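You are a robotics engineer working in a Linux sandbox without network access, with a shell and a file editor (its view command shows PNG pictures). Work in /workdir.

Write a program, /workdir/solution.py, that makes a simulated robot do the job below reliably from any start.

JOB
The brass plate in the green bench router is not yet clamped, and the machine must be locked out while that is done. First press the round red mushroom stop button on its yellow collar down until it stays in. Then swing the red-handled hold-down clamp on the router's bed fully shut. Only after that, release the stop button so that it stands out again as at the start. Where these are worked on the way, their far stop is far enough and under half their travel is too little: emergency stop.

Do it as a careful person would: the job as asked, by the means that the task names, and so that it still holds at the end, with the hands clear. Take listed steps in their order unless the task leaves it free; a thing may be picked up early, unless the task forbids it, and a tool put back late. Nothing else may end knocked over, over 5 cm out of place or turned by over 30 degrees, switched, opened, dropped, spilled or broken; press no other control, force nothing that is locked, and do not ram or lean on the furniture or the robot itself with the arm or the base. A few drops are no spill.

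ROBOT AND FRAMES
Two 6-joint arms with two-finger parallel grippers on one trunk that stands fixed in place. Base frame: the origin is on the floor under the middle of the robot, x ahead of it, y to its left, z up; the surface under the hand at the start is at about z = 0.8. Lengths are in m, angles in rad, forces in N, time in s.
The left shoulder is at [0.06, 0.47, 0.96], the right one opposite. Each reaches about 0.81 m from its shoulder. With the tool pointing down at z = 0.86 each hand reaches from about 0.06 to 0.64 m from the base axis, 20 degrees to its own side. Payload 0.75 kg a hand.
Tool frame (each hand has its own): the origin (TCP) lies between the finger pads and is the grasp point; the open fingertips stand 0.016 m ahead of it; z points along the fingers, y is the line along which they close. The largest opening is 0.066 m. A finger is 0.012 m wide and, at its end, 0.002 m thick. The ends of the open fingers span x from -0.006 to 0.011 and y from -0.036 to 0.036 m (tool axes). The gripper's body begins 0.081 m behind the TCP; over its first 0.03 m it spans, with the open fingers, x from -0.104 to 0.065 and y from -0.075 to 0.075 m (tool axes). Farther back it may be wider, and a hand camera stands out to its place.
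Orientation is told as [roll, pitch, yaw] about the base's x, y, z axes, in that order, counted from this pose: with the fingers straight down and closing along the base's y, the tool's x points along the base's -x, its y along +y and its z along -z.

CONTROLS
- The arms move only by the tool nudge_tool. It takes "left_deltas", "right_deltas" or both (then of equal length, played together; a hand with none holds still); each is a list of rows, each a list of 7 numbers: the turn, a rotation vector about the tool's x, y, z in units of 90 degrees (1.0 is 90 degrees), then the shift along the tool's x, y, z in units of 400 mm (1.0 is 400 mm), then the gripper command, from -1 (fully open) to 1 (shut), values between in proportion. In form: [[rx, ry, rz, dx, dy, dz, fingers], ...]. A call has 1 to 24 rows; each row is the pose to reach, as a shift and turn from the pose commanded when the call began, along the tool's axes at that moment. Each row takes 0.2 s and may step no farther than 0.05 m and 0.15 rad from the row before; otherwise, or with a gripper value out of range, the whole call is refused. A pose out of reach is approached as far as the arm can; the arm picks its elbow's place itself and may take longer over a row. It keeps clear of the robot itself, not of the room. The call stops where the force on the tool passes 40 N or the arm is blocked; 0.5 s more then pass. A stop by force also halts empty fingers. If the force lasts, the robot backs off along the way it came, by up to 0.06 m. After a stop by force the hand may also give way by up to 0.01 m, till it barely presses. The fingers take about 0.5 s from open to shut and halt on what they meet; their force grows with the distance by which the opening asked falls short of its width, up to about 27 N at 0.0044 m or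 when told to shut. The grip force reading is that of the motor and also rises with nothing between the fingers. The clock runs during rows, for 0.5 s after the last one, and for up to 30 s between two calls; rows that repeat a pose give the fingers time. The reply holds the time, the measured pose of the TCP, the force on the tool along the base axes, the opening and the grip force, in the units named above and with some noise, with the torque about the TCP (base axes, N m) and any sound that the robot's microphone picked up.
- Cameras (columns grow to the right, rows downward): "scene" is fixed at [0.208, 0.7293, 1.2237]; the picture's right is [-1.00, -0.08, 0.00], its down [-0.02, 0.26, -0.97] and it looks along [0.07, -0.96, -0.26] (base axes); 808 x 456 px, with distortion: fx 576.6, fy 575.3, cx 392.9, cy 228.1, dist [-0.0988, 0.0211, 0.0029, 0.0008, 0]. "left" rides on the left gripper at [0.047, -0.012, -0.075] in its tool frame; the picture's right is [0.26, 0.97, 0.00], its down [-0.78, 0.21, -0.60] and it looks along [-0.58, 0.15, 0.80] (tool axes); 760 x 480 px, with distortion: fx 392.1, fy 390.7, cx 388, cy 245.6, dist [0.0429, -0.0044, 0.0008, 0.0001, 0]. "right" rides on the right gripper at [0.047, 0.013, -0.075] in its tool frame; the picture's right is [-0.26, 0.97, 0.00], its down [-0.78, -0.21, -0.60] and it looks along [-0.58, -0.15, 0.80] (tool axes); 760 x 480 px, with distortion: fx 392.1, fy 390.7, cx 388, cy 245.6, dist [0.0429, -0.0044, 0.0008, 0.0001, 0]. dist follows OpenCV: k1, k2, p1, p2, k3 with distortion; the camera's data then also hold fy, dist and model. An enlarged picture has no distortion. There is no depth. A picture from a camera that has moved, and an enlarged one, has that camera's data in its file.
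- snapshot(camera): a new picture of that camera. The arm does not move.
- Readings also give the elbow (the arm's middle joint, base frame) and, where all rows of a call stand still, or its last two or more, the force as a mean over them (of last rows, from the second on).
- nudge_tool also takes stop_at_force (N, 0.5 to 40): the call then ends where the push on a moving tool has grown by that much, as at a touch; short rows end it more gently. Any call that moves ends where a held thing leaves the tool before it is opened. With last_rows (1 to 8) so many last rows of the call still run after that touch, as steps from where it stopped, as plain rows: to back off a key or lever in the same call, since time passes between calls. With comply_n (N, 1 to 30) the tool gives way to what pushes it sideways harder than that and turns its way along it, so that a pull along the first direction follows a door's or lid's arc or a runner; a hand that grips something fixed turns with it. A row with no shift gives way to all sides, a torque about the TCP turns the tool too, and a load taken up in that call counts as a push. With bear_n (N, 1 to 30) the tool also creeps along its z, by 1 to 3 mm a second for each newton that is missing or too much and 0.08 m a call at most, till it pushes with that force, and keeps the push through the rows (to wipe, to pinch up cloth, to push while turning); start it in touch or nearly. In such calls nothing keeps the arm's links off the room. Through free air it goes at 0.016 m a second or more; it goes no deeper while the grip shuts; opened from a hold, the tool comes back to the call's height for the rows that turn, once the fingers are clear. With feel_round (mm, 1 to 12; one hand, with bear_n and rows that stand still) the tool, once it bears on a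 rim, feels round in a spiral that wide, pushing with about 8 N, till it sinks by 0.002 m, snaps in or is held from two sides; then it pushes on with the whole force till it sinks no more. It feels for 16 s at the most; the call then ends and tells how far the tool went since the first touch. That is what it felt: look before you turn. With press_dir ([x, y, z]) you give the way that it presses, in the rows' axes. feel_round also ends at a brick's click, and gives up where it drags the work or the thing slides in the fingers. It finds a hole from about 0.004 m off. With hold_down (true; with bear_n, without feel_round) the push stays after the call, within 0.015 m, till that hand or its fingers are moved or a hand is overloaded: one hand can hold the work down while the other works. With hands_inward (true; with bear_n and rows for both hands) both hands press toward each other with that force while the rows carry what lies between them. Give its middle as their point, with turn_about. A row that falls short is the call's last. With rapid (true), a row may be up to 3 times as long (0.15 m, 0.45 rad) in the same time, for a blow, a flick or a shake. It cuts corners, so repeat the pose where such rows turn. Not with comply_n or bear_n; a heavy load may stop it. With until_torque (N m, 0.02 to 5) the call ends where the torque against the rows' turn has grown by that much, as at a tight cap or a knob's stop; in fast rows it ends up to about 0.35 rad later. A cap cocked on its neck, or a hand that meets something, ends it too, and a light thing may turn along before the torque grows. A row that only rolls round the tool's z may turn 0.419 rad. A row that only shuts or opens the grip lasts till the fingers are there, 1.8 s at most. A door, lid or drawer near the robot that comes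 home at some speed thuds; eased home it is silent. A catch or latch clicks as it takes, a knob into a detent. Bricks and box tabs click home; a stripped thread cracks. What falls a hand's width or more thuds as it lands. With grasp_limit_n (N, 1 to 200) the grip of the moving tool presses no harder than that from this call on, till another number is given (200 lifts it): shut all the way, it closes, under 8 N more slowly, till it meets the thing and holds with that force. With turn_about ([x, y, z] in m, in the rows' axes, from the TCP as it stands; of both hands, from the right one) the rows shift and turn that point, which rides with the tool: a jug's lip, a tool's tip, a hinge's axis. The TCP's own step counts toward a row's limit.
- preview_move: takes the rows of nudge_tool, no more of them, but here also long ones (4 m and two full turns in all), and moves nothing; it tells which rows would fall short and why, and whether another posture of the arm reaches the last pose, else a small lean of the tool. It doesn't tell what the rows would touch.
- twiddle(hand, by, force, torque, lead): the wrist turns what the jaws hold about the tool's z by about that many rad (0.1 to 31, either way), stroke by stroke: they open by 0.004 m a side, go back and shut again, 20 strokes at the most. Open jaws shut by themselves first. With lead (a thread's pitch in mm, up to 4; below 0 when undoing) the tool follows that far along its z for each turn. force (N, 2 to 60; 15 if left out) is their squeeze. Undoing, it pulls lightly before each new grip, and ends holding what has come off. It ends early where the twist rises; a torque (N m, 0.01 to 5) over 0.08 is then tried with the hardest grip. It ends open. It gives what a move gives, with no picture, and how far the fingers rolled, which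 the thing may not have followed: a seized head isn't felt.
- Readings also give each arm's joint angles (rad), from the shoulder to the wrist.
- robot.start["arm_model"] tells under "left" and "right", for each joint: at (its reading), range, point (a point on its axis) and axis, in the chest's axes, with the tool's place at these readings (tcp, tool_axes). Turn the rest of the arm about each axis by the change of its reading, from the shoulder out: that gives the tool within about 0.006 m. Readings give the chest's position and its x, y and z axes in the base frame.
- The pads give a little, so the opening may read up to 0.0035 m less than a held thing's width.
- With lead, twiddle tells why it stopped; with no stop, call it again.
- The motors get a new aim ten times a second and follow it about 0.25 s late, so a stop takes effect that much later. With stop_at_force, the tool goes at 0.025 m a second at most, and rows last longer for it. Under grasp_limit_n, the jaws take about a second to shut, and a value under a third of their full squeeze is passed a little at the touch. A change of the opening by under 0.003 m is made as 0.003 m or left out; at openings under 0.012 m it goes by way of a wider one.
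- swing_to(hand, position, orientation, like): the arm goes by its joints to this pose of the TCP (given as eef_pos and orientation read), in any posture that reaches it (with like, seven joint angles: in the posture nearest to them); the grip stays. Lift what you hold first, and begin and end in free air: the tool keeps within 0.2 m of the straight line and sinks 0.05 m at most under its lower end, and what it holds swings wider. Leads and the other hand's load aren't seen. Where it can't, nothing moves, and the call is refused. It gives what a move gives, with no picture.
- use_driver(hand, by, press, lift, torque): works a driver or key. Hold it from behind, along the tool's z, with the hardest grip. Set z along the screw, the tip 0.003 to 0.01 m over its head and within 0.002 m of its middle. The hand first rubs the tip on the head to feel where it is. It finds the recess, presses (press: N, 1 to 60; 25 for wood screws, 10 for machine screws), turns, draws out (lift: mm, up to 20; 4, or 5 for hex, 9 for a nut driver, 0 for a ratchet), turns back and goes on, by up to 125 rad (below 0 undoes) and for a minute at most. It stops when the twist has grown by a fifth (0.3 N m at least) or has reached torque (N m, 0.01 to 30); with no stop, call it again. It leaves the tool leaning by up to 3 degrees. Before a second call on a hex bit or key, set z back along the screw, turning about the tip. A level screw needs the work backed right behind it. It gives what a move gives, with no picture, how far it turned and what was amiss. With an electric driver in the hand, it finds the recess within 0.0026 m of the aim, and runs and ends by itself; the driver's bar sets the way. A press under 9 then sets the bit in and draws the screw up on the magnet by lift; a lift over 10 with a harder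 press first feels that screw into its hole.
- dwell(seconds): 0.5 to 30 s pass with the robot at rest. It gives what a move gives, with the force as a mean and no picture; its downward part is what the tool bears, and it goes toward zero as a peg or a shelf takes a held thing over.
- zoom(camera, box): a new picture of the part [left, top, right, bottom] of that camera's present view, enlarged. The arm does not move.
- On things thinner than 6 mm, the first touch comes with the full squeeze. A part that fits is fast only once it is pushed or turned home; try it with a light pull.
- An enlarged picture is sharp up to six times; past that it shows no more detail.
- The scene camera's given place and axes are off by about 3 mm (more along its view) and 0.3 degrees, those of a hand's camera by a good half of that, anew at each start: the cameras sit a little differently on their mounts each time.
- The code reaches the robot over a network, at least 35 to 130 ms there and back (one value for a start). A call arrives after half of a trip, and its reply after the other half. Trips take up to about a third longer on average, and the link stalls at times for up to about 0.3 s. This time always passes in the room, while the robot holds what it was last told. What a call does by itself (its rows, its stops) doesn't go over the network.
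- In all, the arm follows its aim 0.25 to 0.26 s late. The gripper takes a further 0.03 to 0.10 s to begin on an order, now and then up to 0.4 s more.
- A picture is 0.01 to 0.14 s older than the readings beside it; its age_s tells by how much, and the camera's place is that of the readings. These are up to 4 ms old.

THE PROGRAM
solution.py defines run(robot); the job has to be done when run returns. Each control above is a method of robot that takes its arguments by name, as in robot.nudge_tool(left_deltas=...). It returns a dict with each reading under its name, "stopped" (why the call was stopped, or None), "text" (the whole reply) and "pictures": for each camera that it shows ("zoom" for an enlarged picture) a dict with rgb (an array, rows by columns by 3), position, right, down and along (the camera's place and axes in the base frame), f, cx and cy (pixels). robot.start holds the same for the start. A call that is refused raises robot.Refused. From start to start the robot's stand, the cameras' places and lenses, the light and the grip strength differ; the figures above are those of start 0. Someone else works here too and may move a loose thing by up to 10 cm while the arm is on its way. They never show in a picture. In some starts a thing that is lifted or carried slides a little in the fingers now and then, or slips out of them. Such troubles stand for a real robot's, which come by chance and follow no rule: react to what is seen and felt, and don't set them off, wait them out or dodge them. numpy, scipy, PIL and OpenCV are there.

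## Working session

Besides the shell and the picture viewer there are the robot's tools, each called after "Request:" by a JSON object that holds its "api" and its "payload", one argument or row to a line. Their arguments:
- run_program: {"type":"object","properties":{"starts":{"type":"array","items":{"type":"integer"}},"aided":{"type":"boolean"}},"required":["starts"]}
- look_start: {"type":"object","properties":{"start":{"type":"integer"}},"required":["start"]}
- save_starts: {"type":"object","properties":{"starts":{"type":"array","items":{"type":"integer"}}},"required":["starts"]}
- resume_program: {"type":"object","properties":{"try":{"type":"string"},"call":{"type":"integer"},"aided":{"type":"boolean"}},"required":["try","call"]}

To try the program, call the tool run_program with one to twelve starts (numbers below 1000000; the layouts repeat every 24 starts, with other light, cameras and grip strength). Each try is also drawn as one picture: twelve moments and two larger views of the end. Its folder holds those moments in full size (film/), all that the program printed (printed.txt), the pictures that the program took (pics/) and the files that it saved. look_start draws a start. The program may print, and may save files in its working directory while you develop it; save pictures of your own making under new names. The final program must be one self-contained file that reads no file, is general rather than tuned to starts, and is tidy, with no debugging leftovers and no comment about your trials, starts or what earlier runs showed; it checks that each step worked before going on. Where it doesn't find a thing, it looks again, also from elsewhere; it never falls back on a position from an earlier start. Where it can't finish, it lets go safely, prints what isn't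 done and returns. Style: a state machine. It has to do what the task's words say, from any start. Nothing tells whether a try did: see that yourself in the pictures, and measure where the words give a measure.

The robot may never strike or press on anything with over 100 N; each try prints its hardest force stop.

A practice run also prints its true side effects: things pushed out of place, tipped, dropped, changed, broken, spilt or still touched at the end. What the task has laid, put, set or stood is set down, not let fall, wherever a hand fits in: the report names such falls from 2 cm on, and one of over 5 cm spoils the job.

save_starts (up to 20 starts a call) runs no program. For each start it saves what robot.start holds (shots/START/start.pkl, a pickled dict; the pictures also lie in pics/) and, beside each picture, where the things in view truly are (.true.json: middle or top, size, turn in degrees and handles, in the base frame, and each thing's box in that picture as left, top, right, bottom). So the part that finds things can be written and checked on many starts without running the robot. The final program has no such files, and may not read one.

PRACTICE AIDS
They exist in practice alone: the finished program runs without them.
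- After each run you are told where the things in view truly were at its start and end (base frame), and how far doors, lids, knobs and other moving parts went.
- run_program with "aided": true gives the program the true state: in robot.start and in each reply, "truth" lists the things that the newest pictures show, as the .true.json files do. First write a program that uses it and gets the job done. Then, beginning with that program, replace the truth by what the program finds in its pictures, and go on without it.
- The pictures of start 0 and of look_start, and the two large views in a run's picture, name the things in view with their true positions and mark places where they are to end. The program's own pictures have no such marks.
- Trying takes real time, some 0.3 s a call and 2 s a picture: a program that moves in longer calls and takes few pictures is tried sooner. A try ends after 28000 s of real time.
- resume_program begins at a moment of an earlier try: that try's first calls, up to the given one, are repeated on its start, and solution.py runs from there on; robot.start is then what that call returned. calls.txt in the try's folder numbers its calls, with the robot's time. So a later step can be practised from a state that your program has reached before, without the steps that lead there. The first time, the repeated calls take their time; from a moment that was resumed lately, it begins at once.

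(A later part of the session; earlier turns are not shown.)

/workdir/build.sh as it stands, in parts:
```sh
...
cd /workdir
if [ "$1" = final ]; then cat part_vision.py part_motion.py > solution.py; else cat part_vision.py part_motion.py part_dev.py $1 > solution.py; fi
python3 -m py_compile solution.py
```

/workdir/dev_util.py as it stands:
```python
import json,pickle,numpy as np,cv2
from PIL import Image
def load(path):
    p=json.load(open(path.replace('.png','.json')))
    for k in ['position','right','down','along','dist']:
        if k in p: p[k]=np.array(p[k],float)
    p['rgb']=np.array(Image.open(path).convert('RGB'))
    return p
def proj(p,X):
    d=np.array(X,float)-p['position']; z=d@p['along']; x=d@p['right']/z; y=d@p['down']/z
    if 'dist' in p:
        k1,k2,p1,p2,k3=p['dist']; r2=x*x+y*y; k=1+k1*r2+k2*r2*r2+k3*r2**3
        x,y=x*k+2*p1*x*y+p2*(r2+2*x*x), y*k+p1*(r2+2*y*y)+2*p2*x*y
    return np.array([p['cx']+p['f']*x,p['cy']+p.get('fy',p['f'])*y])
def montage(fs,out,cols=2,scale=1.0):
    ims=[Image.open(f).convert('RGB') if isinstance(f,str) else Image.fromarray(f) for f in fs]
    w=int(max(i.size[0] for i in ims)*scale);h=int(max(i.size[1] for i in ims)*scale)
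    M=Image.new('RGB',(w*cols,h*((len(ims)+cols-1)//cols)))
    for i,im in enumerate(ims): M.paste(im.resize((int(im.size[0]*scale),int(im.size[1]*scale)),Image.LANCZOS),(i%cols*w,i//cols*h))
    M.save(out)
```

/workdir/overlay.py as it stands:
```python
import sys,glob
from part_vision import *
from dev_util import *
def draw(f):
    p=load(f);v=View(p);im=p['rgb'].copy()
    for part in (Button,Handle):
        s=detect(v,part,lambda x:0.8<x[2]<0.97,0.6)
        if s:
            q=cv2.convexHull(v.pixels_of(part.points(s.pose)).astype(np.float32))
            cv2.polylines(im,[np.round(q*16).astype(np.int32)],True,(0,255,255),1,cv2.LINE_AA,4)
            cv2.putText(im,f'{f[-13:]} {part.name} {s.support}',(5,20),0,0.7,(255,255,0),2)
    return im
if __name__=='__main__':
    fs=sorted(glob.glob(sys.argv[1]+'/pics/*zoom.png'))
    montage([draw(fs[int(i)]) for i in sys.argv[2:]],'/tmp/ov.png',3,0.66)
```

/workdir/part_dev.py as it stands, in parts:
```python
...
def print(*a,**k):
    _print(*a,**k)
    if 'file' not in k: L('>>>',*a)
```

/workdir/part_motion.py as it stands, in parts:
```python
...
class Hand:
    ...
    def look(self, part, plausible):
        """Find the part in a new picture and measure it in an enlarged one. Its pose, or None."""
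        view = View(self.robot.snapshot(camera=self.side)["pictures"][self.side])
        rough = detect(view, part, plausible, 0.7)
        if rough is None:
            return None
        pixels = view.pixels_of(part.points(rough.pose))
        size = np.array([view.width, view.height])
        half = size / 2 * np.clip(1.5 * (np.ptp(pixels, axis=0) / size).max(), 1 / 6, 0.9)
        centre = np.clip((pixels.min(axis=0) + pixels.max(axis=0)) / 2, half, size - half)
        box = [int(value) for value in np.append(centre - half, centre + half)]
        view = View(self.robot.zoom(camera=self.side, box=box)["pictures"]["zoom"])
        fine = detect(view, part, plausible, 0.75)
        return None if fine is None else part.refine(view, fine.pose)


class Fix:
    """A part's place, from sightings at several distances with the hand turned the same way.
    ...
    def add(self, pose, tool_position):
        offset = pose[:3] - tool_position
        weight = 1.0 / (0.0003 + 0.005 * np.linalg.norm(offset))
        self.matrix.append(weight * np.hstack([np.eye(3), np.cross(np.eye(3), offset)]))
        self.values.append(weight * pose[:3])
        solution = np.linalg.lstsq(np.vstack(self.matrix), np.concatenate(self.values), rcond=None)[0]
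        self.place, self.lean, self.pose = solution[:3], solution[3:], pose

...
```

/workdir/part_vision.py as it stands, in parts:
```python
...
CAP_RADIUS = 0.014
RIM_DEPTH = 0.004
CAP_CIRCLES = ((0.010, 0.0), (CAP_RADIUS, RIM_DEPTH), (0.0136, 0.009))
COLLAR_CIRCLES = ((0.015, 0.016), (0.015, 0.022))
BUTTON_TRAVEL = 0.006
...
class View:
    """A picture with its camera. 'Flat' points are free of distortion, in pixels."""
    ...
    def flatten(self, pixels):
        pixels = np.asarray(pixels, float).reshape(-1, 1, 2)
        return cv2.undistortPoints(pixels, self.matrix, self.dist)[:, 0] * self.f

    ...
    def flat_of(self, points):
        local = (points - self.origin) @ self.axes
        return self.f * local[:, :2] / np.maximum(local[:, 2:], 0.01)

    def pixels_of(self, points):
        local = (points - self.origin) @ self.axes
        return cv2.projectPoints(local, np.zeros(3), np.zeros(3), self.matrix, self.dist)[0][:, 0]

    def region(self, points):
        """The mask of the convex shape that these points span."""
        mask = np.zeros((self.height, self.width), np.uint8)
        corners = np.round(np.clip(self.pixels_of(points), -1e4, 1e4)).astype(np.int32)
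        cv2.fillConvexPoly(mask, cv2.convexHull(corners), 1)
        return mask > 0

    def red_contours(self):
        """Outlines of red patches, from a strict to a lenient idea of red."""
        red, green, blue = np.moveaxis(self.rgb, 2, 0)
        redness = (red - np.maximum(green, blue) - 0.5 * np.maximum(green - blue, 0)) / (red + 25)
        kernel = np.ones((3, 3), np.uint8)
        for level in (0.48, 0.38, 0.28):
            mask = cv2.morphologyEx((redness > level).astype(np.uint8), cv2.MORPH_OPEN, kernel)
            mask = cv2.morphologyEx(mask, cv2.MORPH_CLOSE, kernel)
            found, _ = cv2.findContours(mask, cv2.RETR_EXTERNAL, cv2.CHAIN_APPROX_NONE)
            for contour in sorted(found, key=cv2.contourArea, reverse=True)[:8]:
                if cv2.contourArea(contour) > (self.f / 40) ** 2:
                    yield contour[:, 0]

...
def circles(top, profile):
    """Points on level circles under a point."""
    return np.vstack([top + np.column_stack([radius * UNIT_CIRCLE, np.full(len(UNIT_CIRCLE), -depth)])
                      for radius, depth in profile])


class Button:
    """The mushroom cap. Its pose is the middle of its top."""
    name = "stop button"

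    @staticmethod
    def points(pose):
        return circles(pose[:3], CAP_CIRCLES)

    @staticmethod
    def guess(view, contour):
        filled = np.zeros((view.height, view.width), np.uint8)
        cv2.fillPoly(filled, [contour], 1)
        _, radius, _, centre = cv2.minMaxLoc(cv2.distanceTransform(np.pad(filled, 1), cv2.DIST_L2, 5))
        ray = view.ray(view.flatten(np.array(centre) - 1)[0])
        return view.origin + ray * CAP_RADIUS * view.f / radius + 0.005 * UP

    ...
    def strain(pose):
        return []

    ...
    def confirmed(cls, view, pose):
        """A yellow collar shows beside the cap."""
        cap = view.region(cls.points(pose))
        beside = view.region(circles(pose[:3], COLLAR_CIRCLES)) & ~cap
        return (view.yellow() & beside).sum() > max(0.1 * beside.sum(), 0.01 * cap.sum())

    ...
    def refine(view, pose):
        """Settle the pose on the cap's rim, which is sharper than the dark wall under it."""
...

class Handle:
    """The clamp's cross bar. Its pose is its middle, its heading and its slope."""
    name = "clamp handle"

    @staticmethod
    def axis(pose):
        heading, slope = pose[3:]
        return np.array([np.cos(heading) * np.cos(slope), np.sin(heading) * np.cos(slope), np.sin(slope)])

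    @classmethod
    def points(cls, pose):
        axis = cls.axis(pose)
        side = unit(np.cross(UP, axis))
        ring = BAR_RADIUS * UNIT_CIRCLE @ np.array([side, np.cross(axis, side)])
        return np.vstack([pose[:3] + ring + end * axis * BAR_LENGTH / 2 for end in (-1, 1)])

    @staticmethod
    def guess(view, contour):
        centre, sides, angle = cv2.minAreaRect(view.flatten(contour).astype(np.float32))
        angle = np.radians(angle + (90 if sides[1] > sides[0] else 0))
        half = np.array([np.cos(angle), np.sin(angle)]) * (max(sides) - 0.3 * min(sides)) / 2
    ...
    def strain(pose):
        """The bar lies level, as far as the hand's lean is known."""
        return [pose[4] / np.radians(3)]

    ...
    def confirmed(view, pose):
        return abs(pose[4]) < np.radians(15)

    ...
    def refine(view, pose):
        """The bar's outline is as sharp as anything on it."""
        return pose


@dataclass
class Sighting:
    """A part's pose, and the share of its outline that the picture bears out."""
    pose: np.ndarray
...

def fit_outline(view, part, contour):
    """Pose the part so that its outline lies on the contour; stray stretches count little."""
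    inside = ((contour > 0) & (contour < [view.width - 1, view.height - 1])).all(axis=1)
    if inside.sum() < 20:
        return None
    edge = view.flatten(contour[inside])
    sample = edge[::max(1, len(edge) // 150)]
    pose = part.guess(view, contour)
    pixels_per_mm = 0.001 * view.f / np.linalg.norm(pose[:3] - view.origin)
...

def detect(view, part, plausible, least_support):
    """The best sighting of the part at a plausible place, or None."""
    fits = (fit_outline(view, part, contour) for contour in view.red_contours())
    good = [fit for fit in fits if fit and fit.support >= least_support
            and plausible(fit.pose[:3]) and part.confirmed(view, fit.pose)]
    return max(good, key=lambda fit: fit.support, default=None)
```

View /tmp/ov.png

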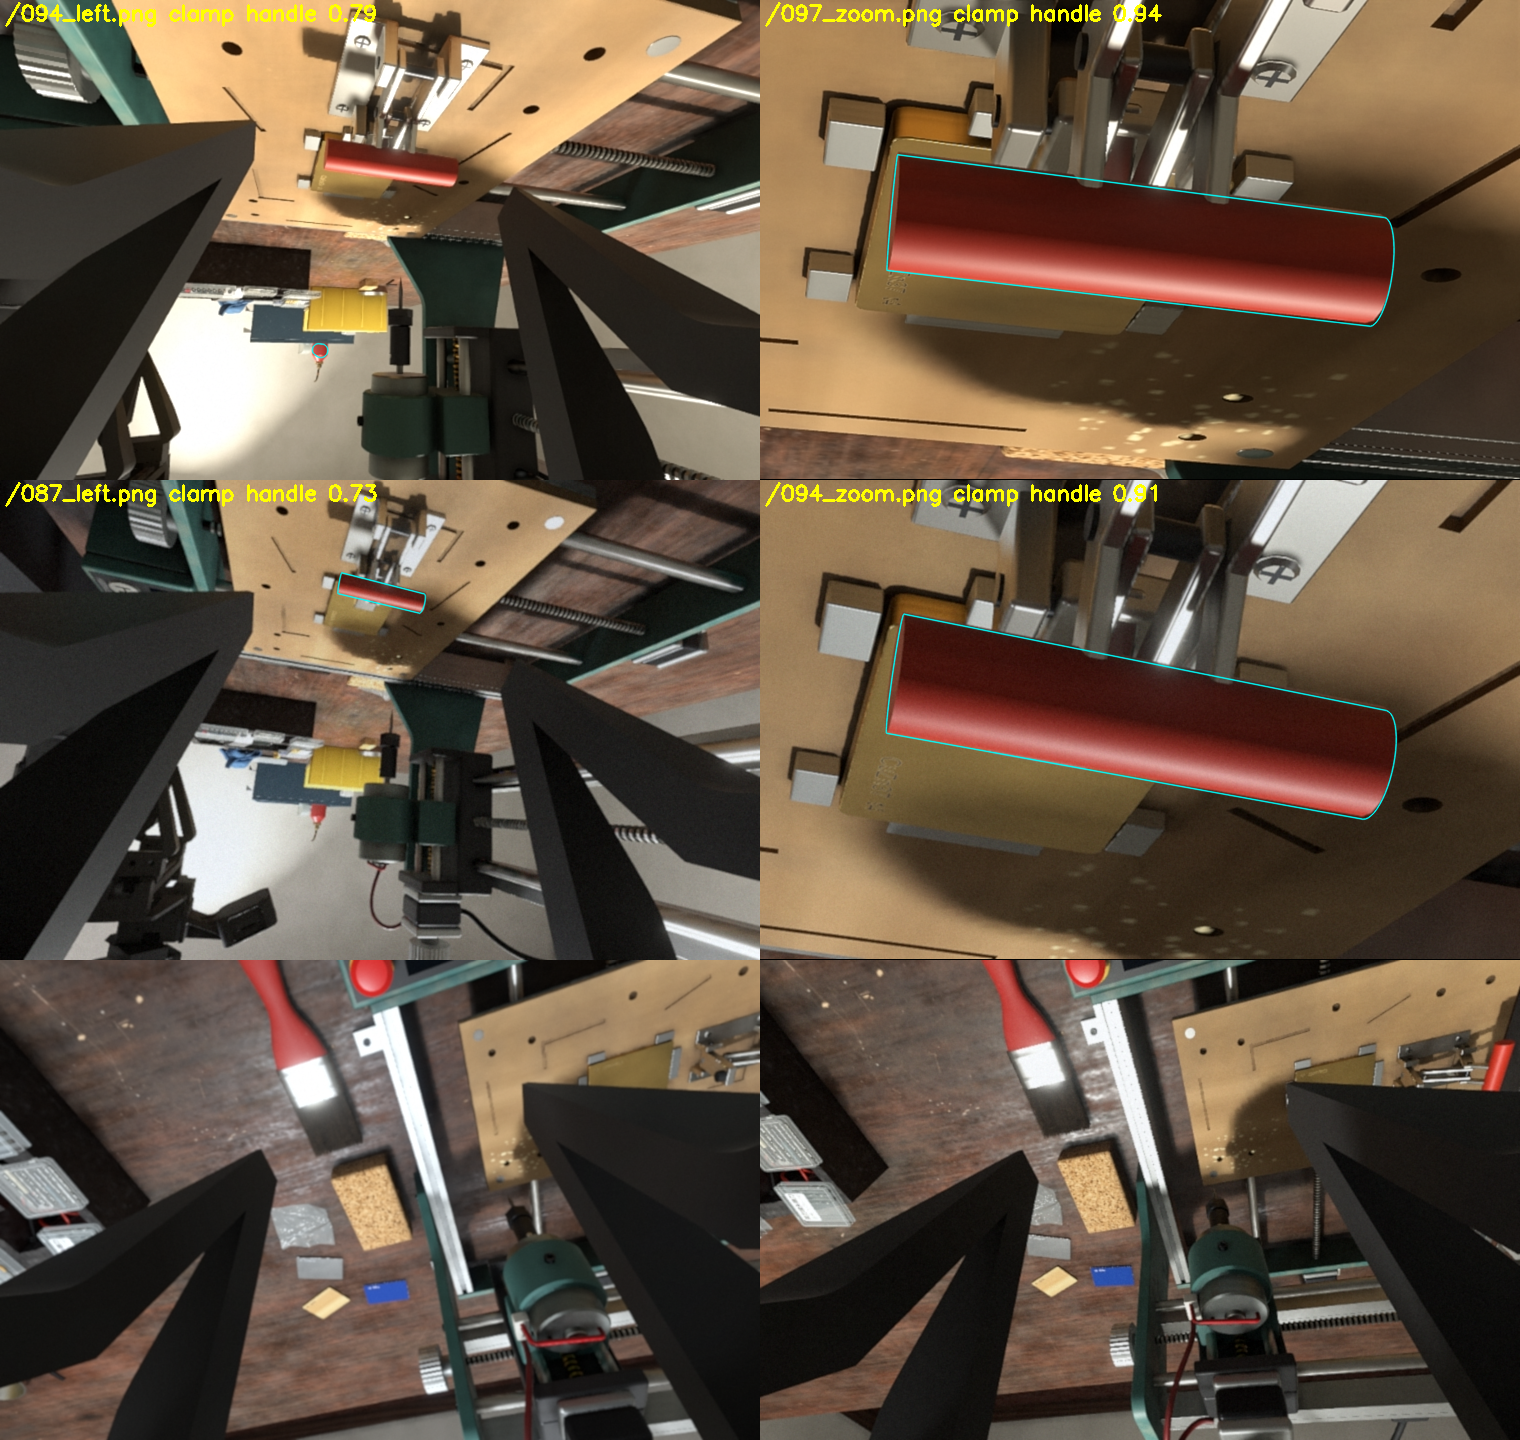

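```bash
cd /workdir && nproc && cat > stress.py <<'E'
import sys,re;sys.path.insert(0,'/workdir')
import os;os.environ['OMP_NUM_THREADS']='1';os.environ['OPENBLAS_NUM_THREADS']='1'
from overlay import *
cv2.setNumThreads(1)
from multiprocessing import Pool
AUG={'plain':(1,1,1,0),'x1.35':(1.35,1.35,1.35,0),'x1.7':(1.7,1.7,1.7,0),'x0.55':(.55,.55,.55,4),'warm':(1.15,1,.85,0),'cool':(.87,1,1.15,0),'magenta':(1.1,.92,1.08,0)}
def job(a):
    f,name=a
    p=load(f);part=Handle if p['position'][1]>0.0 and p['along'][1]<-0.3 else Button
    s0=detect(View(p),part,lambda x:0.85<x[2]<0.93 and (part is Button or 0.39<x[0]<0.45),0.5)
    if s0 is None: return None
    g=AUG[name];rng=np.random.default_rng(0)
    p['rgb']=np.clip(p['rgb']*np.array(g[:3])+rng.normal(0,g[3]+1e-9,p['rgb'].shape),0,255)
    v=View(p);s=detect(v,part,lambda x:np.linalg.norm(x-s0.pose[:3])<0.025,0.3)
    e=99 if s is None else np.linalg.norm((part.refine(v,s.pose)-part.refine(View(load(f)),s0.pose))[:3])*1e3
    return part.name,'zoom' in f,name,0 if s is None else s.support,e,f
if __name__=='__main__':
    fs=[]
    for d in sorted(glob.glob('runs/010*')+glob.glob('runs/011*')):
        L=sorted(glob.glob(d+'/pics/*left.png'));R=sorted(glob.glob(d+'/pics/*right.png'));Z=sorted(glob.glob(d+'/pics/*zoom.png'))
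        for f in (L[-4],L[-3],L[-1],R[-1]):
            fs+=[f,[z for z in Z if z>f][0]]
    with Pool() as P: res=[r for r in P.map(job,[(f,n) for f in fs for n in AUG]) if r]
    for part in ('clamp handle','stop button'):
        for z in (False,True):
            for n in AUG:
                r=[x for x in res if x[:3]==(part,z,n)];s=np.array([x[3] for x in r]);e=np.array([x[4] for x in r])
                ok=s>=(0.75 if z else 0.5)
                print(part,'zoom' if z else 'wide',n.ljust(8),len(r),'lowest',np.sort(s)[:4],'under',(~ok).sum(),'err max',f'{e[ok].max():.1f}')
E
time python3 stress.py
```

```text
2
clamp handle wide plain    48 lowest [0.72 0.73 0.78 0.82] under 0 err max 0.0
clamp handle wide x1.35    48 lowest [0.39 0.45 0.46 0.46] under 5 err max 6.4
clamp handle wide x1.7     48 lowest [0.35 0.41 0.41 0.42] under 8 err max 8.7
clamp handle wide x0.55    48 lowest [0.47 0.47 0.5  0.54] under 2 err max 5.7
clamp handle wide warm     48 lowest [0.51 0.85 0.85 0.86] under 0 err max 9.7
clamp handle wide cool     48 lowest [0.36 0.39 0.39 0.41] under 6 err max 9.0
clamp handle wide magenta  48 lowest [0.83 0.87 0.88 0.89] under 0 err max 15.0
clamp handle zoom plain    48 lowest [0.91 0.92 0.92 0.92] under 0 err max 0.0
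clamp handle zoom x1.35    48 lowest [0.93 0.93 0.93 0.93] under 0 err max 2.4
clamp handle zoom x1.7     48 lowest [0.66 0.66 0.68 0.72] under 5 err max 2.0
clamp handle zoom x0.55    48 lowest [0.81 0.82 0.82 0.82] under 0 err max 11.1
clamp handle zoom warm     48 lowest [0.93 0.94 0.94 0.94] under 0 err max 2.6
clamp handle zoom cool     48 lowest [0.33 0.34 0.36 0.41] under 9 err max 5.2
clamp handle zoom magenta  48 lowest [0.93 0.94 0.94 0.94] under 0 err max 2.7
stop button wide plain    16 lowest [1. 1. 1. 1.] under 0 err max 0.0
stop button wide x1.35    16 lowest [0.99 1.   1.   1.  ] under 0 err max 0.5
stop button wide x1.7     16 lowest [0.77 0.82 0.83 0.97] under 0 err max 1.0
stop button wide x0.55    16 lowest [0.99 1.   1.   1.  ] under 0 err max 0.8
stop button wide warm     16 lowest [1. 1. 1. 1.] under 0 err max 1.1
stop button wide cool     16 lowest [1. 1. 1. 1.] under 0 err max 0.5
stop button wide magenta  16 lowest [1. 1. 1. 1.] under 0 err max 0.5
stop button zoom plain    16 lowest [0.9  0.91 0.92 0.92] under 0 err max 0.0
stop button zoom x1.35    16 lowest [0.91 0.92 0.93 0.93] under 0 err max 0.2
stop button zoom x1.7     16 lowest [0.92 0.93 0.93 0.93] under 0 err max 0.2
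stop button zoom x0.55    16 lowest [0.88 0.89 0.9  0.91] under 0 err max 0.2
stop button zoom warm     16 lowest [0.92 0.94 0.95 0.95] under 0 err max 0.2
stop button zoom cool     16 lowest [0.87 0.88 0.88 0.9 ] under 0 err max 0.1
stop button zoom magenta  16 lowest [0.93 0.94 0.95 0.96] under 0 err max 0.1
real	2m39.434s
user	5m9.567s
sys	0m3.435s
```

```bash
cd /workdir && sed -i 's/for level in (0.48, 0.38, 0.28):/for level in (0.48, 0.38, 0.28, 0.2, 0.13):/' part_vision.py && time python3 stress.py; cat t_vis.py
```

```text
clamp handle wide plain    48 lowest [0.96 0.96 0.97 0.97] under 0 err max 0.0
clamp handle wide x1.35    48 lowest [0.7  0.72 0.72 0.75] under 0 err max 19.0
clamp handle wide x1.7     48 lowest [0.44 0.47 0.48 0.51] under 3 err max 11.0
clamp handle wide x0.55    48 lowest [0.84 0.95 0.95 0.95] under 0 err max 8.6
clamp handle wide warm     48 lowest [0.86 0.9  0.93 0.93] under 0 err max 9.7
clamp handle wide cool     48 lowest [0.87 0.88 0.89 0.92] under 0 err max 6.0
clamp handle wide magenta  48 lowest [0.83 0.87 0.88 0.89] under 0 err max 15.0
clamp handle zoom plain    48 lowest [0.95 0.95 0.95 0.95] under 0 err max 0.0
clamp handle zoom x1.35    48 lowest [0.94 0.95 0.95 0.95] under 0 err max 2.4
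clamp handle zoom x1.7     48 lowest [0.85 0.94 0.94 0.94] under 0 err max 5.2
clamp handle zoom x0.55    48 lowest [0.93 0.94 0.94 0.94] under 0 err max 1.8
clamp handle zoom warm     48 lowest [0.94 0.94 0.94 0.94] under 0 err max 3.2
clamp handle zoom cool     48 lowest [0.94 0.94 0.94 0.94] under 0 err max 3.0
clamp handle zoom magenta  48 lowest [0.93 0.94 0.94 0.94] under 0 err max 2.4
stop button wide plain    16 lowest [1. 1. 1. 1.] under 0 err max 0.0
stop button wide x1.35    16 lowest [1. 1. 1. 1.] under 0 err max 0.5
stop button wide x1.7     16 lowest [0.99 1.   1.   1.  ] under 0 err max 1.0
stop button wide x0.55    16 lowest [1. 1. 1. 1.] under 0 err max 0.9
stop button wide warm     16 lowest [1. 1. 1. 1.] under 0 err max 1.1
stop button wide cool     16 lowest [1. 1. 1. 1.] under 0 err max 0.5
stop button wide magenta  16 lowest [1. 1. 1. 1.] under 0 err max 0.5
stop button zoom plain    16 lowest [0.93 0.95 0.97 0.98] under 0 err max 0.0
stop button zoom x1.35    16 lowest [0.95 0.96 0.97 0.99] under 0 err max 0.2
stop button zoom x1.7     16 lowest [0.95 0.97 0.97 0.99] under 0 err max 0.2
stop button zoom x0.55    16 lowest [0.93 0.95 0.96 0.97] under 0 err max 0.2
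stop button zoom warm     16 lowest [1. 1. 1. 1.] under 0 err max 0.2
stop button zoom cool     16 lowest [0.91 0.94 0.95 0.95] under 0 err max 0.1
stop button zoom magenta  16 lowest [0.97 0.98 0.99 1.  ] under 0 err max 0.1
from part_vision import *
from dev_util import *
import time
np.set_printoptions(precision=0,suppress=True)
for s in range(24):
    T={}
    for c in ['scene','left','right']:
        for t in json.load(open(f'shots/{s}/pics/000_{c}.true.json'))['things']: T[t['name']]=t
    line=f'{s:2d}'
    for c,part,n in [('right',Button,'emergency stop'),('left',Handle,'router hold-down')]:
        v=View(load(f'shots/{s}/pics/000_{c}.png'));X=np.array(T[n]['handles'][0])
        t0=time.time()
        fits=[f for f in (fit_outline(v,part,k) for k in v.red_contours()) if f]
        ok=[f for f in fits if np.linalg.norm(f.pose[:3]-X)<0.06]
        bad=[f for f in fits if np.linalg.norm(f.pose[:3]-X)>=0.06]
        b=max(ok,key=lambda f:f.support,default=None); w=max(bad,key=lambda f:f.support,default=None)
        line+=f" | {[(f.support,int(part.confirmed(v,f.pose))) for f in ok]} {b and (b.pose[:3]-X)*1e3} bad {w and (w.support,int(part.confirmed(v,w.pose)),round(float(w.pose[2]),2))} {time.time()-t0:.1f}s"
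    print(line)
real	6m23.851s
user	12m28.849s
sys	0m3.467s
```

```bash
cd /workdir && cp part_vision.py /tmp/part_vision_old.py && python3 - <<'E'
s=open('part_vision.py').read()
i=s.index('''
    @staticmethod
    def refine(view, pose):
        """Settle''');j=s.index('''

class Handle''')
s=s[:i]+s[j:]
i=s.index('''
    @staticmethod
    def refine(view, pose):
        """The bar''');j=s.index('''

@dataclass''')
s=s[:i]+s[j:]
s=s.replace('''RIM_DEPTH = 0.004
CAP_CIRCLES = ((0.010, 0.0), (CAP_RADIUS, RIM_DEPTH), (0.0136, 0.009))
''','''DOME_CIRCLES = ((0.010, 0.0), (CAP_RADIUS, 0.004))
CAP_CIRCLES = (*DOME_CIRCLES, (0.0136, 0.009))
''')
s=s.replace('''        return circles(pose[:3], CAP_CIRCLES)
''','''        return circles(pose[:3], CAP_CIRCLES)

    @staticmethod
    def sharp_points(pose):
        """The dome alone: the dark wall under it blends into the collar."""
        return circles(pose[:3], DOME_CIRCLES)
''')
s=s.replace('''for end in (-1, 1)])

    @staticmethod
    def guess''','''for end in (-1, 1)])

    sharp_points = points

    @staticmethod
    def guess''')
s=s.replace('''    def region(self, points):''','''    def pixels_per_mm(self, point):
        return 0.001 * self.f / np.linalg.norm(point - self.origin)

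    def outline(self, points):
        """The flat corners of the convex shape that these points span, and its sides' outward normals."""
        corners = cv2.convexHull(self.flat_of(points).astype(np.float32))[:, 0].astype(float)
        sides = np.roll(corners, -1, axis=0) - corners
        return corners, sides[:, ::-1] * [1, -1] / np.maximum(np.linalg.norm(sides, axis=1), 1e-9)[:, None]

    def along_outline(self, points):
        """Evenly spaced flat points on that outline, and its normals there."""
        corners, normals = self.outline(points)
        corners = np.vstack([corners, corners[0]])
        run = np.append(0, np.cumsum(np.linalg.norm(np.diff(corners, axis=0), axis=1)))
        marks = np.linspace(0, run[-1], 100, endpoint=False)
        spaced = np.column_stack([np.interp(marks, run, corners[:, k]) for k in (0, 1)])
        return spaced, normals[np.searchsorted(run, marks, side="right") - 1]

    def region(self, points):''')
i=s.index('def fit_outline');j=s.index('def detect')
s=s[:i]+'''def settle(view, shape, strain, pose, edge, tolerance):
    """Pose the shape so that its outline lies on the edge; stray stretches count little."""

    def misfit(pose):
        corners, normals = view.outline(shape(pose))
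        outside = (edge @ normals.T - (corners * normals).sum(axis=1)).max(axis=1)
        softened = np.sign(outside) * np.sqrt(np.log1p((outside / tolerance) ** 2) * 12 / len(edge))
        return np.append(softened, strain(pose))

    def slopes(pose):
        steps = np.diag([2e-5, 2e-5, 2e-5, 1e-3, 1e-3][:len(pose)])
        here = misfit(pose)
        return np.column_stack([(misfit(pose + step) - here) / step.sum() for step in steps])

    return least_squares(misfit, pose, slopes, x_scale="jac", max_nfev=25).x


def fit_outline(view, part, contour):
    """The part's sighting, if this contour were its outline."""
    inside = ((contour > 0) & (contour < [view.width - 1, view.height - 1])).all(axis=1)
    if inside.sum() < 20:
        return None
    edge = view.flatten(contour[inside])
    pose = part.guess(view, contour)
    millimetre = view.pixels_per_mm(pose[:3])
    for tolerance in (1.5 * millimetre, max(0.7, 0.15 * millimetre)):
        pose = settle(view, part.points, part.strain, pose, edge[::max(1, len(edge) // 150)], tolerance)
    gaps, _ = cKDTree(edge).query(view.along_outline(part.points(pose))[0])
    return Sighting(pose, float(np.mean(gaps < 1.0 + 0.4 * millimetre)))


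def sharpen(view, part, pose):
    """Settle a pose in an enlarged picture on the line where the red falls off most steeply."""
    millimetre = view.pixels_per_mm(pose[:3])
    spaced, normals = view.along_outline(part.sharp_points(pose))
    probes = spaced + np.linspace(-1.2, 1.2, 49)[:, None, None] * millimetre * normals
    pixels = (probes + view.matrix[:2, 2]).astype(np.float32)
    red = cv2.remap(view.rgb[..., 0] - view.rgb[..., 1], pixels, None, cv2.INTER_LINEAR,
                    borderMode=cv2.BORDER_REPLICATE)
    steepest = np.argmax(red[:-4] - red[4:], axis=0) + 2
    edge = probes[steepest, np.arange(len(spaced))]
    return settle(view, part.sharp_points, part.strain, pose, edge, 0.1 * millimetre)


'''+s[j:]
open('part_vision.py','w').write(s)
s=open('part_motion.py').read()
s=s.replace("part.refine(view, fine.pose)","sharpen(view, part, fine.pose)")
open('part_motion.py','w').write(s)
s=open('stress.py').read()
s=s.replace("e=99 if s is None else np.linalg.norm((part.refine(v,s.pose)-part.refine(View(load(f)),s0.pose))[:3])*1e3","e=99 if s is None else np.linalg.norm((sharpen(v,part,s.pose)-sharpen(View(load(f)),part,s0.pose))[:3])*1e3")
s=s.replace("fs+=[f,[z for z in Z if z>f][0]]","fs+=[[z for z in Z if z>f][0]]").replace("for z in (False,True)","for z in (True,)").replace("f'{e[ok].max():.1f}'","np.sort(e[ok])[-3:].round(1)")
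open('stress.py','w').write(s)
E
time python3 stress.py; python3 -c "
import json;print({k:v for k,v in json.load(open('runs/011_start14/pics/097_zoom.json')).items()})"
```

```text
clamp handle zoom plain    48 lowest [0.95 0.95 0.95 0.95] under 0 err max [0. 0. 0.]
clamp handle zoom x1.35    48 lowest [0.94 0.95 0.95 0.95] under 0 err max [0.4 0.5 0.6]
clamp handle zoom x1.7     48 lowest [0.94 0.94 0.94 0.95] under 0 err max [1.2 1.5 2.3]
clamp handle zoom x0.55    48 lowest [0.93 0.94 0.94 0.94] under 0 err max [1.8 1.8 2. ]
clamp handle zoom warm     48 lowest [0.94 0.94 0.94 0.94] under 0 err max [1.2 1.4 1.5]
clamp handle zoom cool     48 lowest [0.94 0.94 0.94 0.94] under 0 err max [0.6 0.6 1.4]
clamp handle zoom magenta  48 lowest [0.93 0.94 0.94 0.94] under 0 err max [1.2 1.3 1.8]
stop button zoom plain    16 lowest [0.94 0.96 0.97 0.99] under 0 err max [0. 0. 0.]
stop button zoom x1.35    16 lowest [0.95 0.97 0.97 0.99] under 0 err max [0.1 0.1 0.2]
stop button zoom x1.7     16 lowest [0.96 0.97 0.98 1.  ] under 0 err max [0.1 0.1 0.1]
stop button zoom x0.55    16 lowest [0.95 0.95 0.97 0.97] under 0 err max [0.1 0.1 0.1]
stop button zoom warm     16 lowest [1. 1. 1. 1.] under 0 err max [0.1 0.1 0.1]
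stop button zoom cool     16 lowest [0.92 0.94 0.94 0.96] under 0 err max [0.1 0.1 0.1]
stop button zoom magenta  16 lowest [0.97 0.98 0.99 0.99] under 0 err max [0.1 0.1 0.1]
{'position': [0.3885, 0.1905, 0.9446], 'right': [0.9524, 0.3001, -0.0533], 'down': [0.1126, -0.1838, 0.9765], 'along': [0.2832, -0.936, -0.2089], 'f': 1539.6, 'cx': 424.7, 'cy': 477.3, 'age_s': 0.038}
real	1m57.753s
user	3m47.926s
sys	0m1.529s
```

```bash
cd /workdir && cat > /tmp/h2.py <<'E'
import sys,re,glob;sys.path.insert(0,'/workdir')
from overlay import *
exec(open('/workdir/part_motion.py').read())
np.set_printoptions(precision=1,suppress=True,linewidth=200)
L=30.3;lo,ls=np.radians(-7.6),np.radians(55.4)
lev=lambda a:L*np.array([0,-np.sin(a),np.cos(a)])
for d in sorted(glob.glob('runs/009*')+glob.glob('runs/010*')+glob.glob('runs/011*')):
    S=[]
    for l in open(d+'/log.txt'):
        if l.startswith('FIX'):
            g=[np.array(x.split(),float) for x in re.findall(r'\[([^\]]*)\]',l)]
            if len(g[1])==2: S.append(g)
    Z=[f for f in sorted(glob.glob(d+'/pics/*zoom.png')) if load(f)['position'][1]>0 and load(f)['along'][1]<-0.3][-6:]
    P=[];sup=[]
    for f,g in zip(Z,S):
        v=View(load(f));s=detect(v,Handle,lambda x:np.linalg.norm(x-g[0]/1e3)<0.025,0.75);P.append(sharpen(v,Handle,s.pose))
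    F=[Fix(),Fix()]
    for k in range(6): F[k//3].add(P[k],S[k][2]/1e3)
    true=lev(ls)-lev(lo)
    def ang(dv):
        v=lev(lo)+dv; return 55.4-np.degrees(np.arctan2(-v[1],v[2]))
    sep=(F[1].place-F[0].place)*1e3
    print(d[5:].ljust(12),'open',F[0].place*1e3,np.degrees(F[0].lean),np.degrees(F[1].lean),'sep',sep-true,f'{ang(sep):.1f}','head',np.degrees([p[3] for p in P]))
E
python3 /tmp/h2.py & python3 t_vis.py | sed -E 's/\[\([^]]*\)\]/../g' | cut -c1-150; wait
```

```text
 0 | .. [-10.  16.  -7.] bad (0.97, 0, 0.6) 0.6s | .. [  6.  -2. -23.] bad (0.62, 1, 0.35) 0.9s
 1 | .. [ -8.  16. -15.] bad (0.75, 0, 0.72) 0.7s | .. [ 8. -1.  4.] bad (0.66, 1, 0.9) 0.8s
 2 | .. [ 15. -11.   3.] bad (0.74, 0, 0.88) 0.6s | .. [ 20.  21. -19.] bad (0.95, 1, 0.85) 0.7s
 3 | .. [ -7.   4. -10.] bad (0.43, 0, 1.06) 0.6s | .. [ 25.   4. -14.] bad (0.61, 1, 1.01) 0.8s
 4 | [] None bad (0.56, 0, 0.88) 0.8s | .. [  4.  -7. -23.] bad (0.62, 1, 0.94) 0.8s
 5 | .. [ 3. -8.  1.] bad (0.47, 0, 1.02) 0.7s | .. [ 17.  19. -49.] bad (0.85, 1, 1.0) 0.7s
 6 | .. [16.  2. -8.] bad (0.47, 0, 0.95) 0.5s | .. [22. -4. -6.] bad (0.95, 1, 0.86) 0.8s
 7 | .. [ 13.   6. -14.] bad (0.7, 0, 0.52) 0.6s | .. [ 15.  -1. -22.] bad (0.74, 1, 0.94) 0.8s
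 8 | .. [-3. -9.  1.] bad (0.53, 0, 0.95) 0.7s | .. [ 18.  18. -29.] bad (0.86, 1, 0.35) 0.8s
 9 | .. [  7.   8. -19.] bad (0.39, 0, 0.9) 0.6s | .. [ 18. -11. -21.] bad (0.95, 1, 0.84) 0.7s
10 | [] None bad (0.63, 0, 0.5) 0.8s | .. [ 17. -12.  -4.] bad (0.8, 1, 0.86) 0.9s
11 | .. [ -2. -15. -10.] bad (0.67, 0, 0.51) 0.6s | .. [  3.  -1. -22.] bad (0.81, 1, 0.49) 0.8s
12 | .. [  7. -19.  -8.] bad (0.65, 0, 0.85) 0.6s | .. [ 16.   3. -22.] bad (0.74, 1, 1.02) 0.8s
13 | .. [ 16.  -6. -15.] bad (0.6, 0, 0.6) 0.6s | .. [ -1.  -8. -21.] bad (0.59, 1, 1.02) 0.9s
14 | .. [5. 6. 0.] bad (0.59, 0, 0.81) 0.6s | .. [  5.   3. -25.] bad (0.84, 1, 1.06) 0.8s
15 | .. [18.  1. -5.] bad (0.62, 0, 0.91) 0.6s | .. [ 11.  -7. -19.] bad (0.56, 1, 0.75) 0.9s
16 | .. [ -7.   8. -21.] bad (0.82, 0, 0.41) 0.8s | .. [  9. -11.   5.] bad (0.72, 1, 0.97) 0.9s
17 | .. [  3. -16.   0.] bad (0.39, 0, 0.95) 0.5s | .. [ 11.   5. -17.] bad (0.73, 1, 0.32) 0.8s
18 | .. [-19.  -7.  -9.] bad (0.71, 0, 0.77) 0.7s | .. [ 20.   3. -11.] bad (0.74, 1, 0.76) 0.7s
19 | .. [13.  0. -3.] bad (0.52, 0, 1.02) 0.6s | .. [ 27.   4. -40.] bad (0.79, 1, 0.53) 0.8s
20 | .. [  3. -11.  -9.] bad (0.67, 0, 0.37) 0.7s | .. [-16. -17. -29.] bad (0.74, 1, 0.83) 0.8s
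21 | .. [ -1.  -4. -10.] bad (0.73, 0, 0.54) 0.7s | .. [ 13.   6. -30.] bad (0.95, 1, 0.83) 0.8s
22 | .. [ -2. -13.  -8.] bad (0.74, 0, 0.46) 0.8s | .. [  1. -10. -22.] bad (0.8, 1, 0.82) 0.8s
23 | .. [  1. -40.  37.] bad (0.76, 0, 0.47) 0.6s | .. [ -1. -19. -24.] bad (0.74, 1, 0.81) 0.6s
009_start0   open [419.5 141.8 902.4] [-0.1 -0.5  1.7] [-0.4 -1.2  1.4] sep [ 0.3 -0.3  0.2] -0.0 head [-2.6 -3.6 -3.4 -2.1 -2.  -3. ]
009_start4   open [425.4  49.2 909.1] [ 2.6 -0.3 -0.5] [ 2.9 -0.4 -0.3] sep [ 0.5  0.5 -0.5] -0.3 head [4.4 3.8 2.9 6.6 8.4 4.7]
010_start1   open [415.2  40.4 903.5] [-2.4  0.7  0.3] [-1.9 -0.  -0.1] sep [ 0.1 -0.   0. ] -0.0 head [-2.1 -2.3 -3.5 -1.4 -2.1 -2.1]
010_start10  open [411.1  42.1 901. ] [-3.2  4.6  1.4] [-2.9  1.4 -1. ] sep [ 0.7 -0.8  1. ] 0.7 head [-4.5 -5.9 -5.2 -6.5 -5.5 -5.1]
010_start2   open [415.6  91.9 896.2] [-2.6 -1.1  3.5] [-3.  -1.1  3.6] sep [ 0.1  0.  -0.5] -0.8 head [-2.2 -4.6 -5.2 -1.3 -4.1 -3.9]
010_start3   open [412.7 139.9 899.2] [-3.9  1.6  3.1] [-3.2 -0.7  0.9] sep [ 0.  -0.2  0.2] 0.0 head [-3.5 -5.4 -5.5 -4.2 -4.7 -4.5]
010_start5   open [423.6  98.8 904.6] [ 3.9 -4.7 -0.9] [ 2.4 -3.3  0.6] sep [ 0.5 -0.4 -0.6] -1.4 head [ 8.3  9.2  1.5 11.6 11.5  5.1]
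010_start6   open [415.5 144.7 900.9] [-2.6  2.6 -0.7] [-2.5  1.2 -1.2] sep [ 0.4 -0.5  0.6] 0.3 head [-0.7 -1.1 -2.  -0.1 -1.7 -1. ]
010_start7   open [419.8  43.2 905.3] [ 0.5 -0.  -0.2] [ 0.6 -0.  -0.5] sep [-0.3  0.1 -0.2] -0.2 head [2.1 2.1 1.1 5.  4.1 2.9]
010_start8   open [419.6  88.  900.5] [-0.1 -2.8  2. ] [-1.7 -1.9  2.7] sep [-0.2 -1.   0.4] -0.5 head [-0.7 -2.9 -3.3  2.8 -0.7 -0.1]
011_start11  open [421.2  95.8 907.5] [ 1.6 -0.2  0.2] [ 1.8 -0.8 -0.4] sep [-0.2  0.2 -0.3] -0.4 head [3.2 2.8 3.4 7.5 8.2 4. ]
011_start12  open [418.4 145.7 902.9] [-0.2  0.2  0.3] [-0.7 -0.2 -0.1] sep [-0.3 -0.6  0.6] 0.2 head [ 1.8 -0.4  0.2  4.3  2.5  2.1]
011_start13  open [424.1  48.6 912.1] [ 2.7 -0.8 -1.5] [ 4.4 -1.7 -2.2] sep [ 1.   1.3 -1.6] -1.1 head [ 7.1 10.2  8.3 13.3 12.7  8. ]
011_start14  open [421.   94.8 907.6] [ 1.6 -0.7 -0.1] [ 1.1 -1.3 -0.3] sep [ 0.4 -0.2  0.5] 0.5 head [2.6 2.  2.  6.3 6.  5.1]
011_start15  open [420.7 143.9 904.2] [-0.5  0.1  0.1] [-0.5 -0.1  0.3] sep [0.2 0.1 0.1] 0.2 head [-3.3 -2.5 -3.3 -0.4 -1.2 -2.3]
011_start16  open [412.3  39.5 901.6] [-3.1  3.6  0.8] [-2.4  1.2 -1.3] sep [-0.2 -0.2  0.2] 0.1 head [-3.9 -4.3 -5.5 -4.7 -4.8 -4. ]
011_start17  open [418.6  96.9 902.2] [-0.4 -0.6  1.5] [-0.4 -1.   1.4] sep [ 0.   0.1 -0.4] -0.5 head [-2.3 -2.3 -3.3  0.3 -1.9 -1.6]
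011_start9   open [418.2 142.1 905.8] [0.3 0.2 0.4] [ 0.1 -0.1  0.5] sep [ 0.3 -0.3 -0. ] -0.4 head [-3.1 -3.7 -2.1 -1.9 -1.3 -2.4]
```

```bash
cd /workdir && cat > /tmp/t2.py <<'E'
import sys;sys.path.insert(0,'/workdir')
from overlay import *
np.set_printoptions(precision=0,suppress=True)
ims=[]
for s in range(24):
    T={t['name']:t for c in ['scene','left','right'] for t in json.load(open(f'shots/{s}/pics/000_{c}.true.json'))['things']}
    p=load(f'shots/{s}/pics/000_left.png');v=View(p);X=np.array(T['router hold-down']['handles'][0]);B=np.array(T['emergency stop']['handles'][0])+[0,0,.003]
    fits=[f for f in (fit_outline(v,Handle,k) for k in v.red_contours()) if f and f.support>=0.6 and Handle.confirmed(v,f.pose)]
    pl=lambda x:-0.03<x[2]-B[2]<0.09 and 0.15<np.linalg.norm(x-B)<0.45
    px=v.pixels_of(X[None])[0]
    same=lambda f:np.linalg.norm(v.pixels_of(f.pose[None,:3])[0]-px)<45
    print(s,'true',[(f.support,int(f.pose[2]*1e3)) for f in fits if same(f)],'other',[(f.support,f.pose[:3]*1e3,pl(f.pose[:3])) for f in fits if not same(f) and (pl(f.pose[:3]) or f.support>0.9)])
    if s in (2,6,9,21):
        im=p['rgb'].copy()
        for f in fits:
            if f.support>0.7:
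                q=cv2.convexHull(v.pixels_of(Handle.points(f.pose)).astype(np.float32))
                cv2.polylines(im,[np.round(q*16).astype(np.int32)],True,(0,255,255),1,cv2.LINE_AA,4)
        ims.append(im)
montage(ims,'/tmp/ov.png',2,1)
E
python3 /tmp/t2.py
```

```text
0 true [(0.97, 854), (1.0, 881), (1.0, 895), (0.98, 904), (0.96, 915)] other []
1 true [(0.98, 891), (1.0, 907), (1.0, 919)] other []
2 true [(0.95, 852), (1.0, 884), (1.0, 901), (1.0, 912)] other [(0.62, array([312., -41., 950.]), np.True_)]
3 true [(1.0, 890), (1.0, 909), (1.0, 921)] other []
4 true [(0.76, 854), (1.0, 880), (1.0, 895), (0.97, 904), (0.85, 918)] other []
5 true [(1.0, 855), (1.0, 877), (1.0, 891), (0.99, 905)] other []
6 true [(0.95, 863), (1.0, 897), (1.0, 914), (1.0, 927)] other []
7 true [(0.97, 855), (1.0, 881), (1.0, 894), (1.0, 905), (1.0, 917)] other []
8 true [(1.0, 874), (1.0, 894), (1.0, 908)] other []
9 true [(0.95, 844), (1.0, 883), (1.0, 899), (1.0, 910), (1.0, 921)] other []
10 true [(0.8, 856), (1.0, 900), (1.0, 915), (1.0, 927)] other []
11 true [(0.99, 860), (1.0, 881), (1.0, 896), (1.0, 911)] other []
12 true [(1.0, 882), (1.0, 899), (1.0, 913)] other []
13 true [(1.0, 882), (1.0, 897), (0.99, 907)] other []
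14 true [(1.0, 879), (1.0, 892), (1.0, 906)] other []
15 true [(0.95, 857), (1.0, 885), (1.0, 899), (1.0, 908), (0.97, 918)] other []
16 true [(0.62, 868), (0.92, 895), (1.0, 909), (1.0, 920), (0.95, 933)] other []
17 true [(0.99, 865), (1.0, 886), (1.0, 903), (1.0, 917)] other []
18 true [(1.0, 892), (1.0, 910), (1.0, 922)] other []
19 true [(1.0, 863), (1.0, 885), (1.0, 901), (1.0, 913)] other []
20 true [(0.74, 832), (1.0, 874), (0.99, 887), (0.96, 901), (0.74, 956)] other []
21 true [(0.95, 829), (1.0, 874), (1.0, 890), (1.0, 904), (0.99, 918)] other []
22 true [(0.96, 857), (1.0, 882), (1.0, 897), (1.0, 908), (0.95, 919)] other []
23 true [(0.99, 860), (1.0, 879), (1.0, 896), (1.0, 907), (0.99, 921)] other []
```

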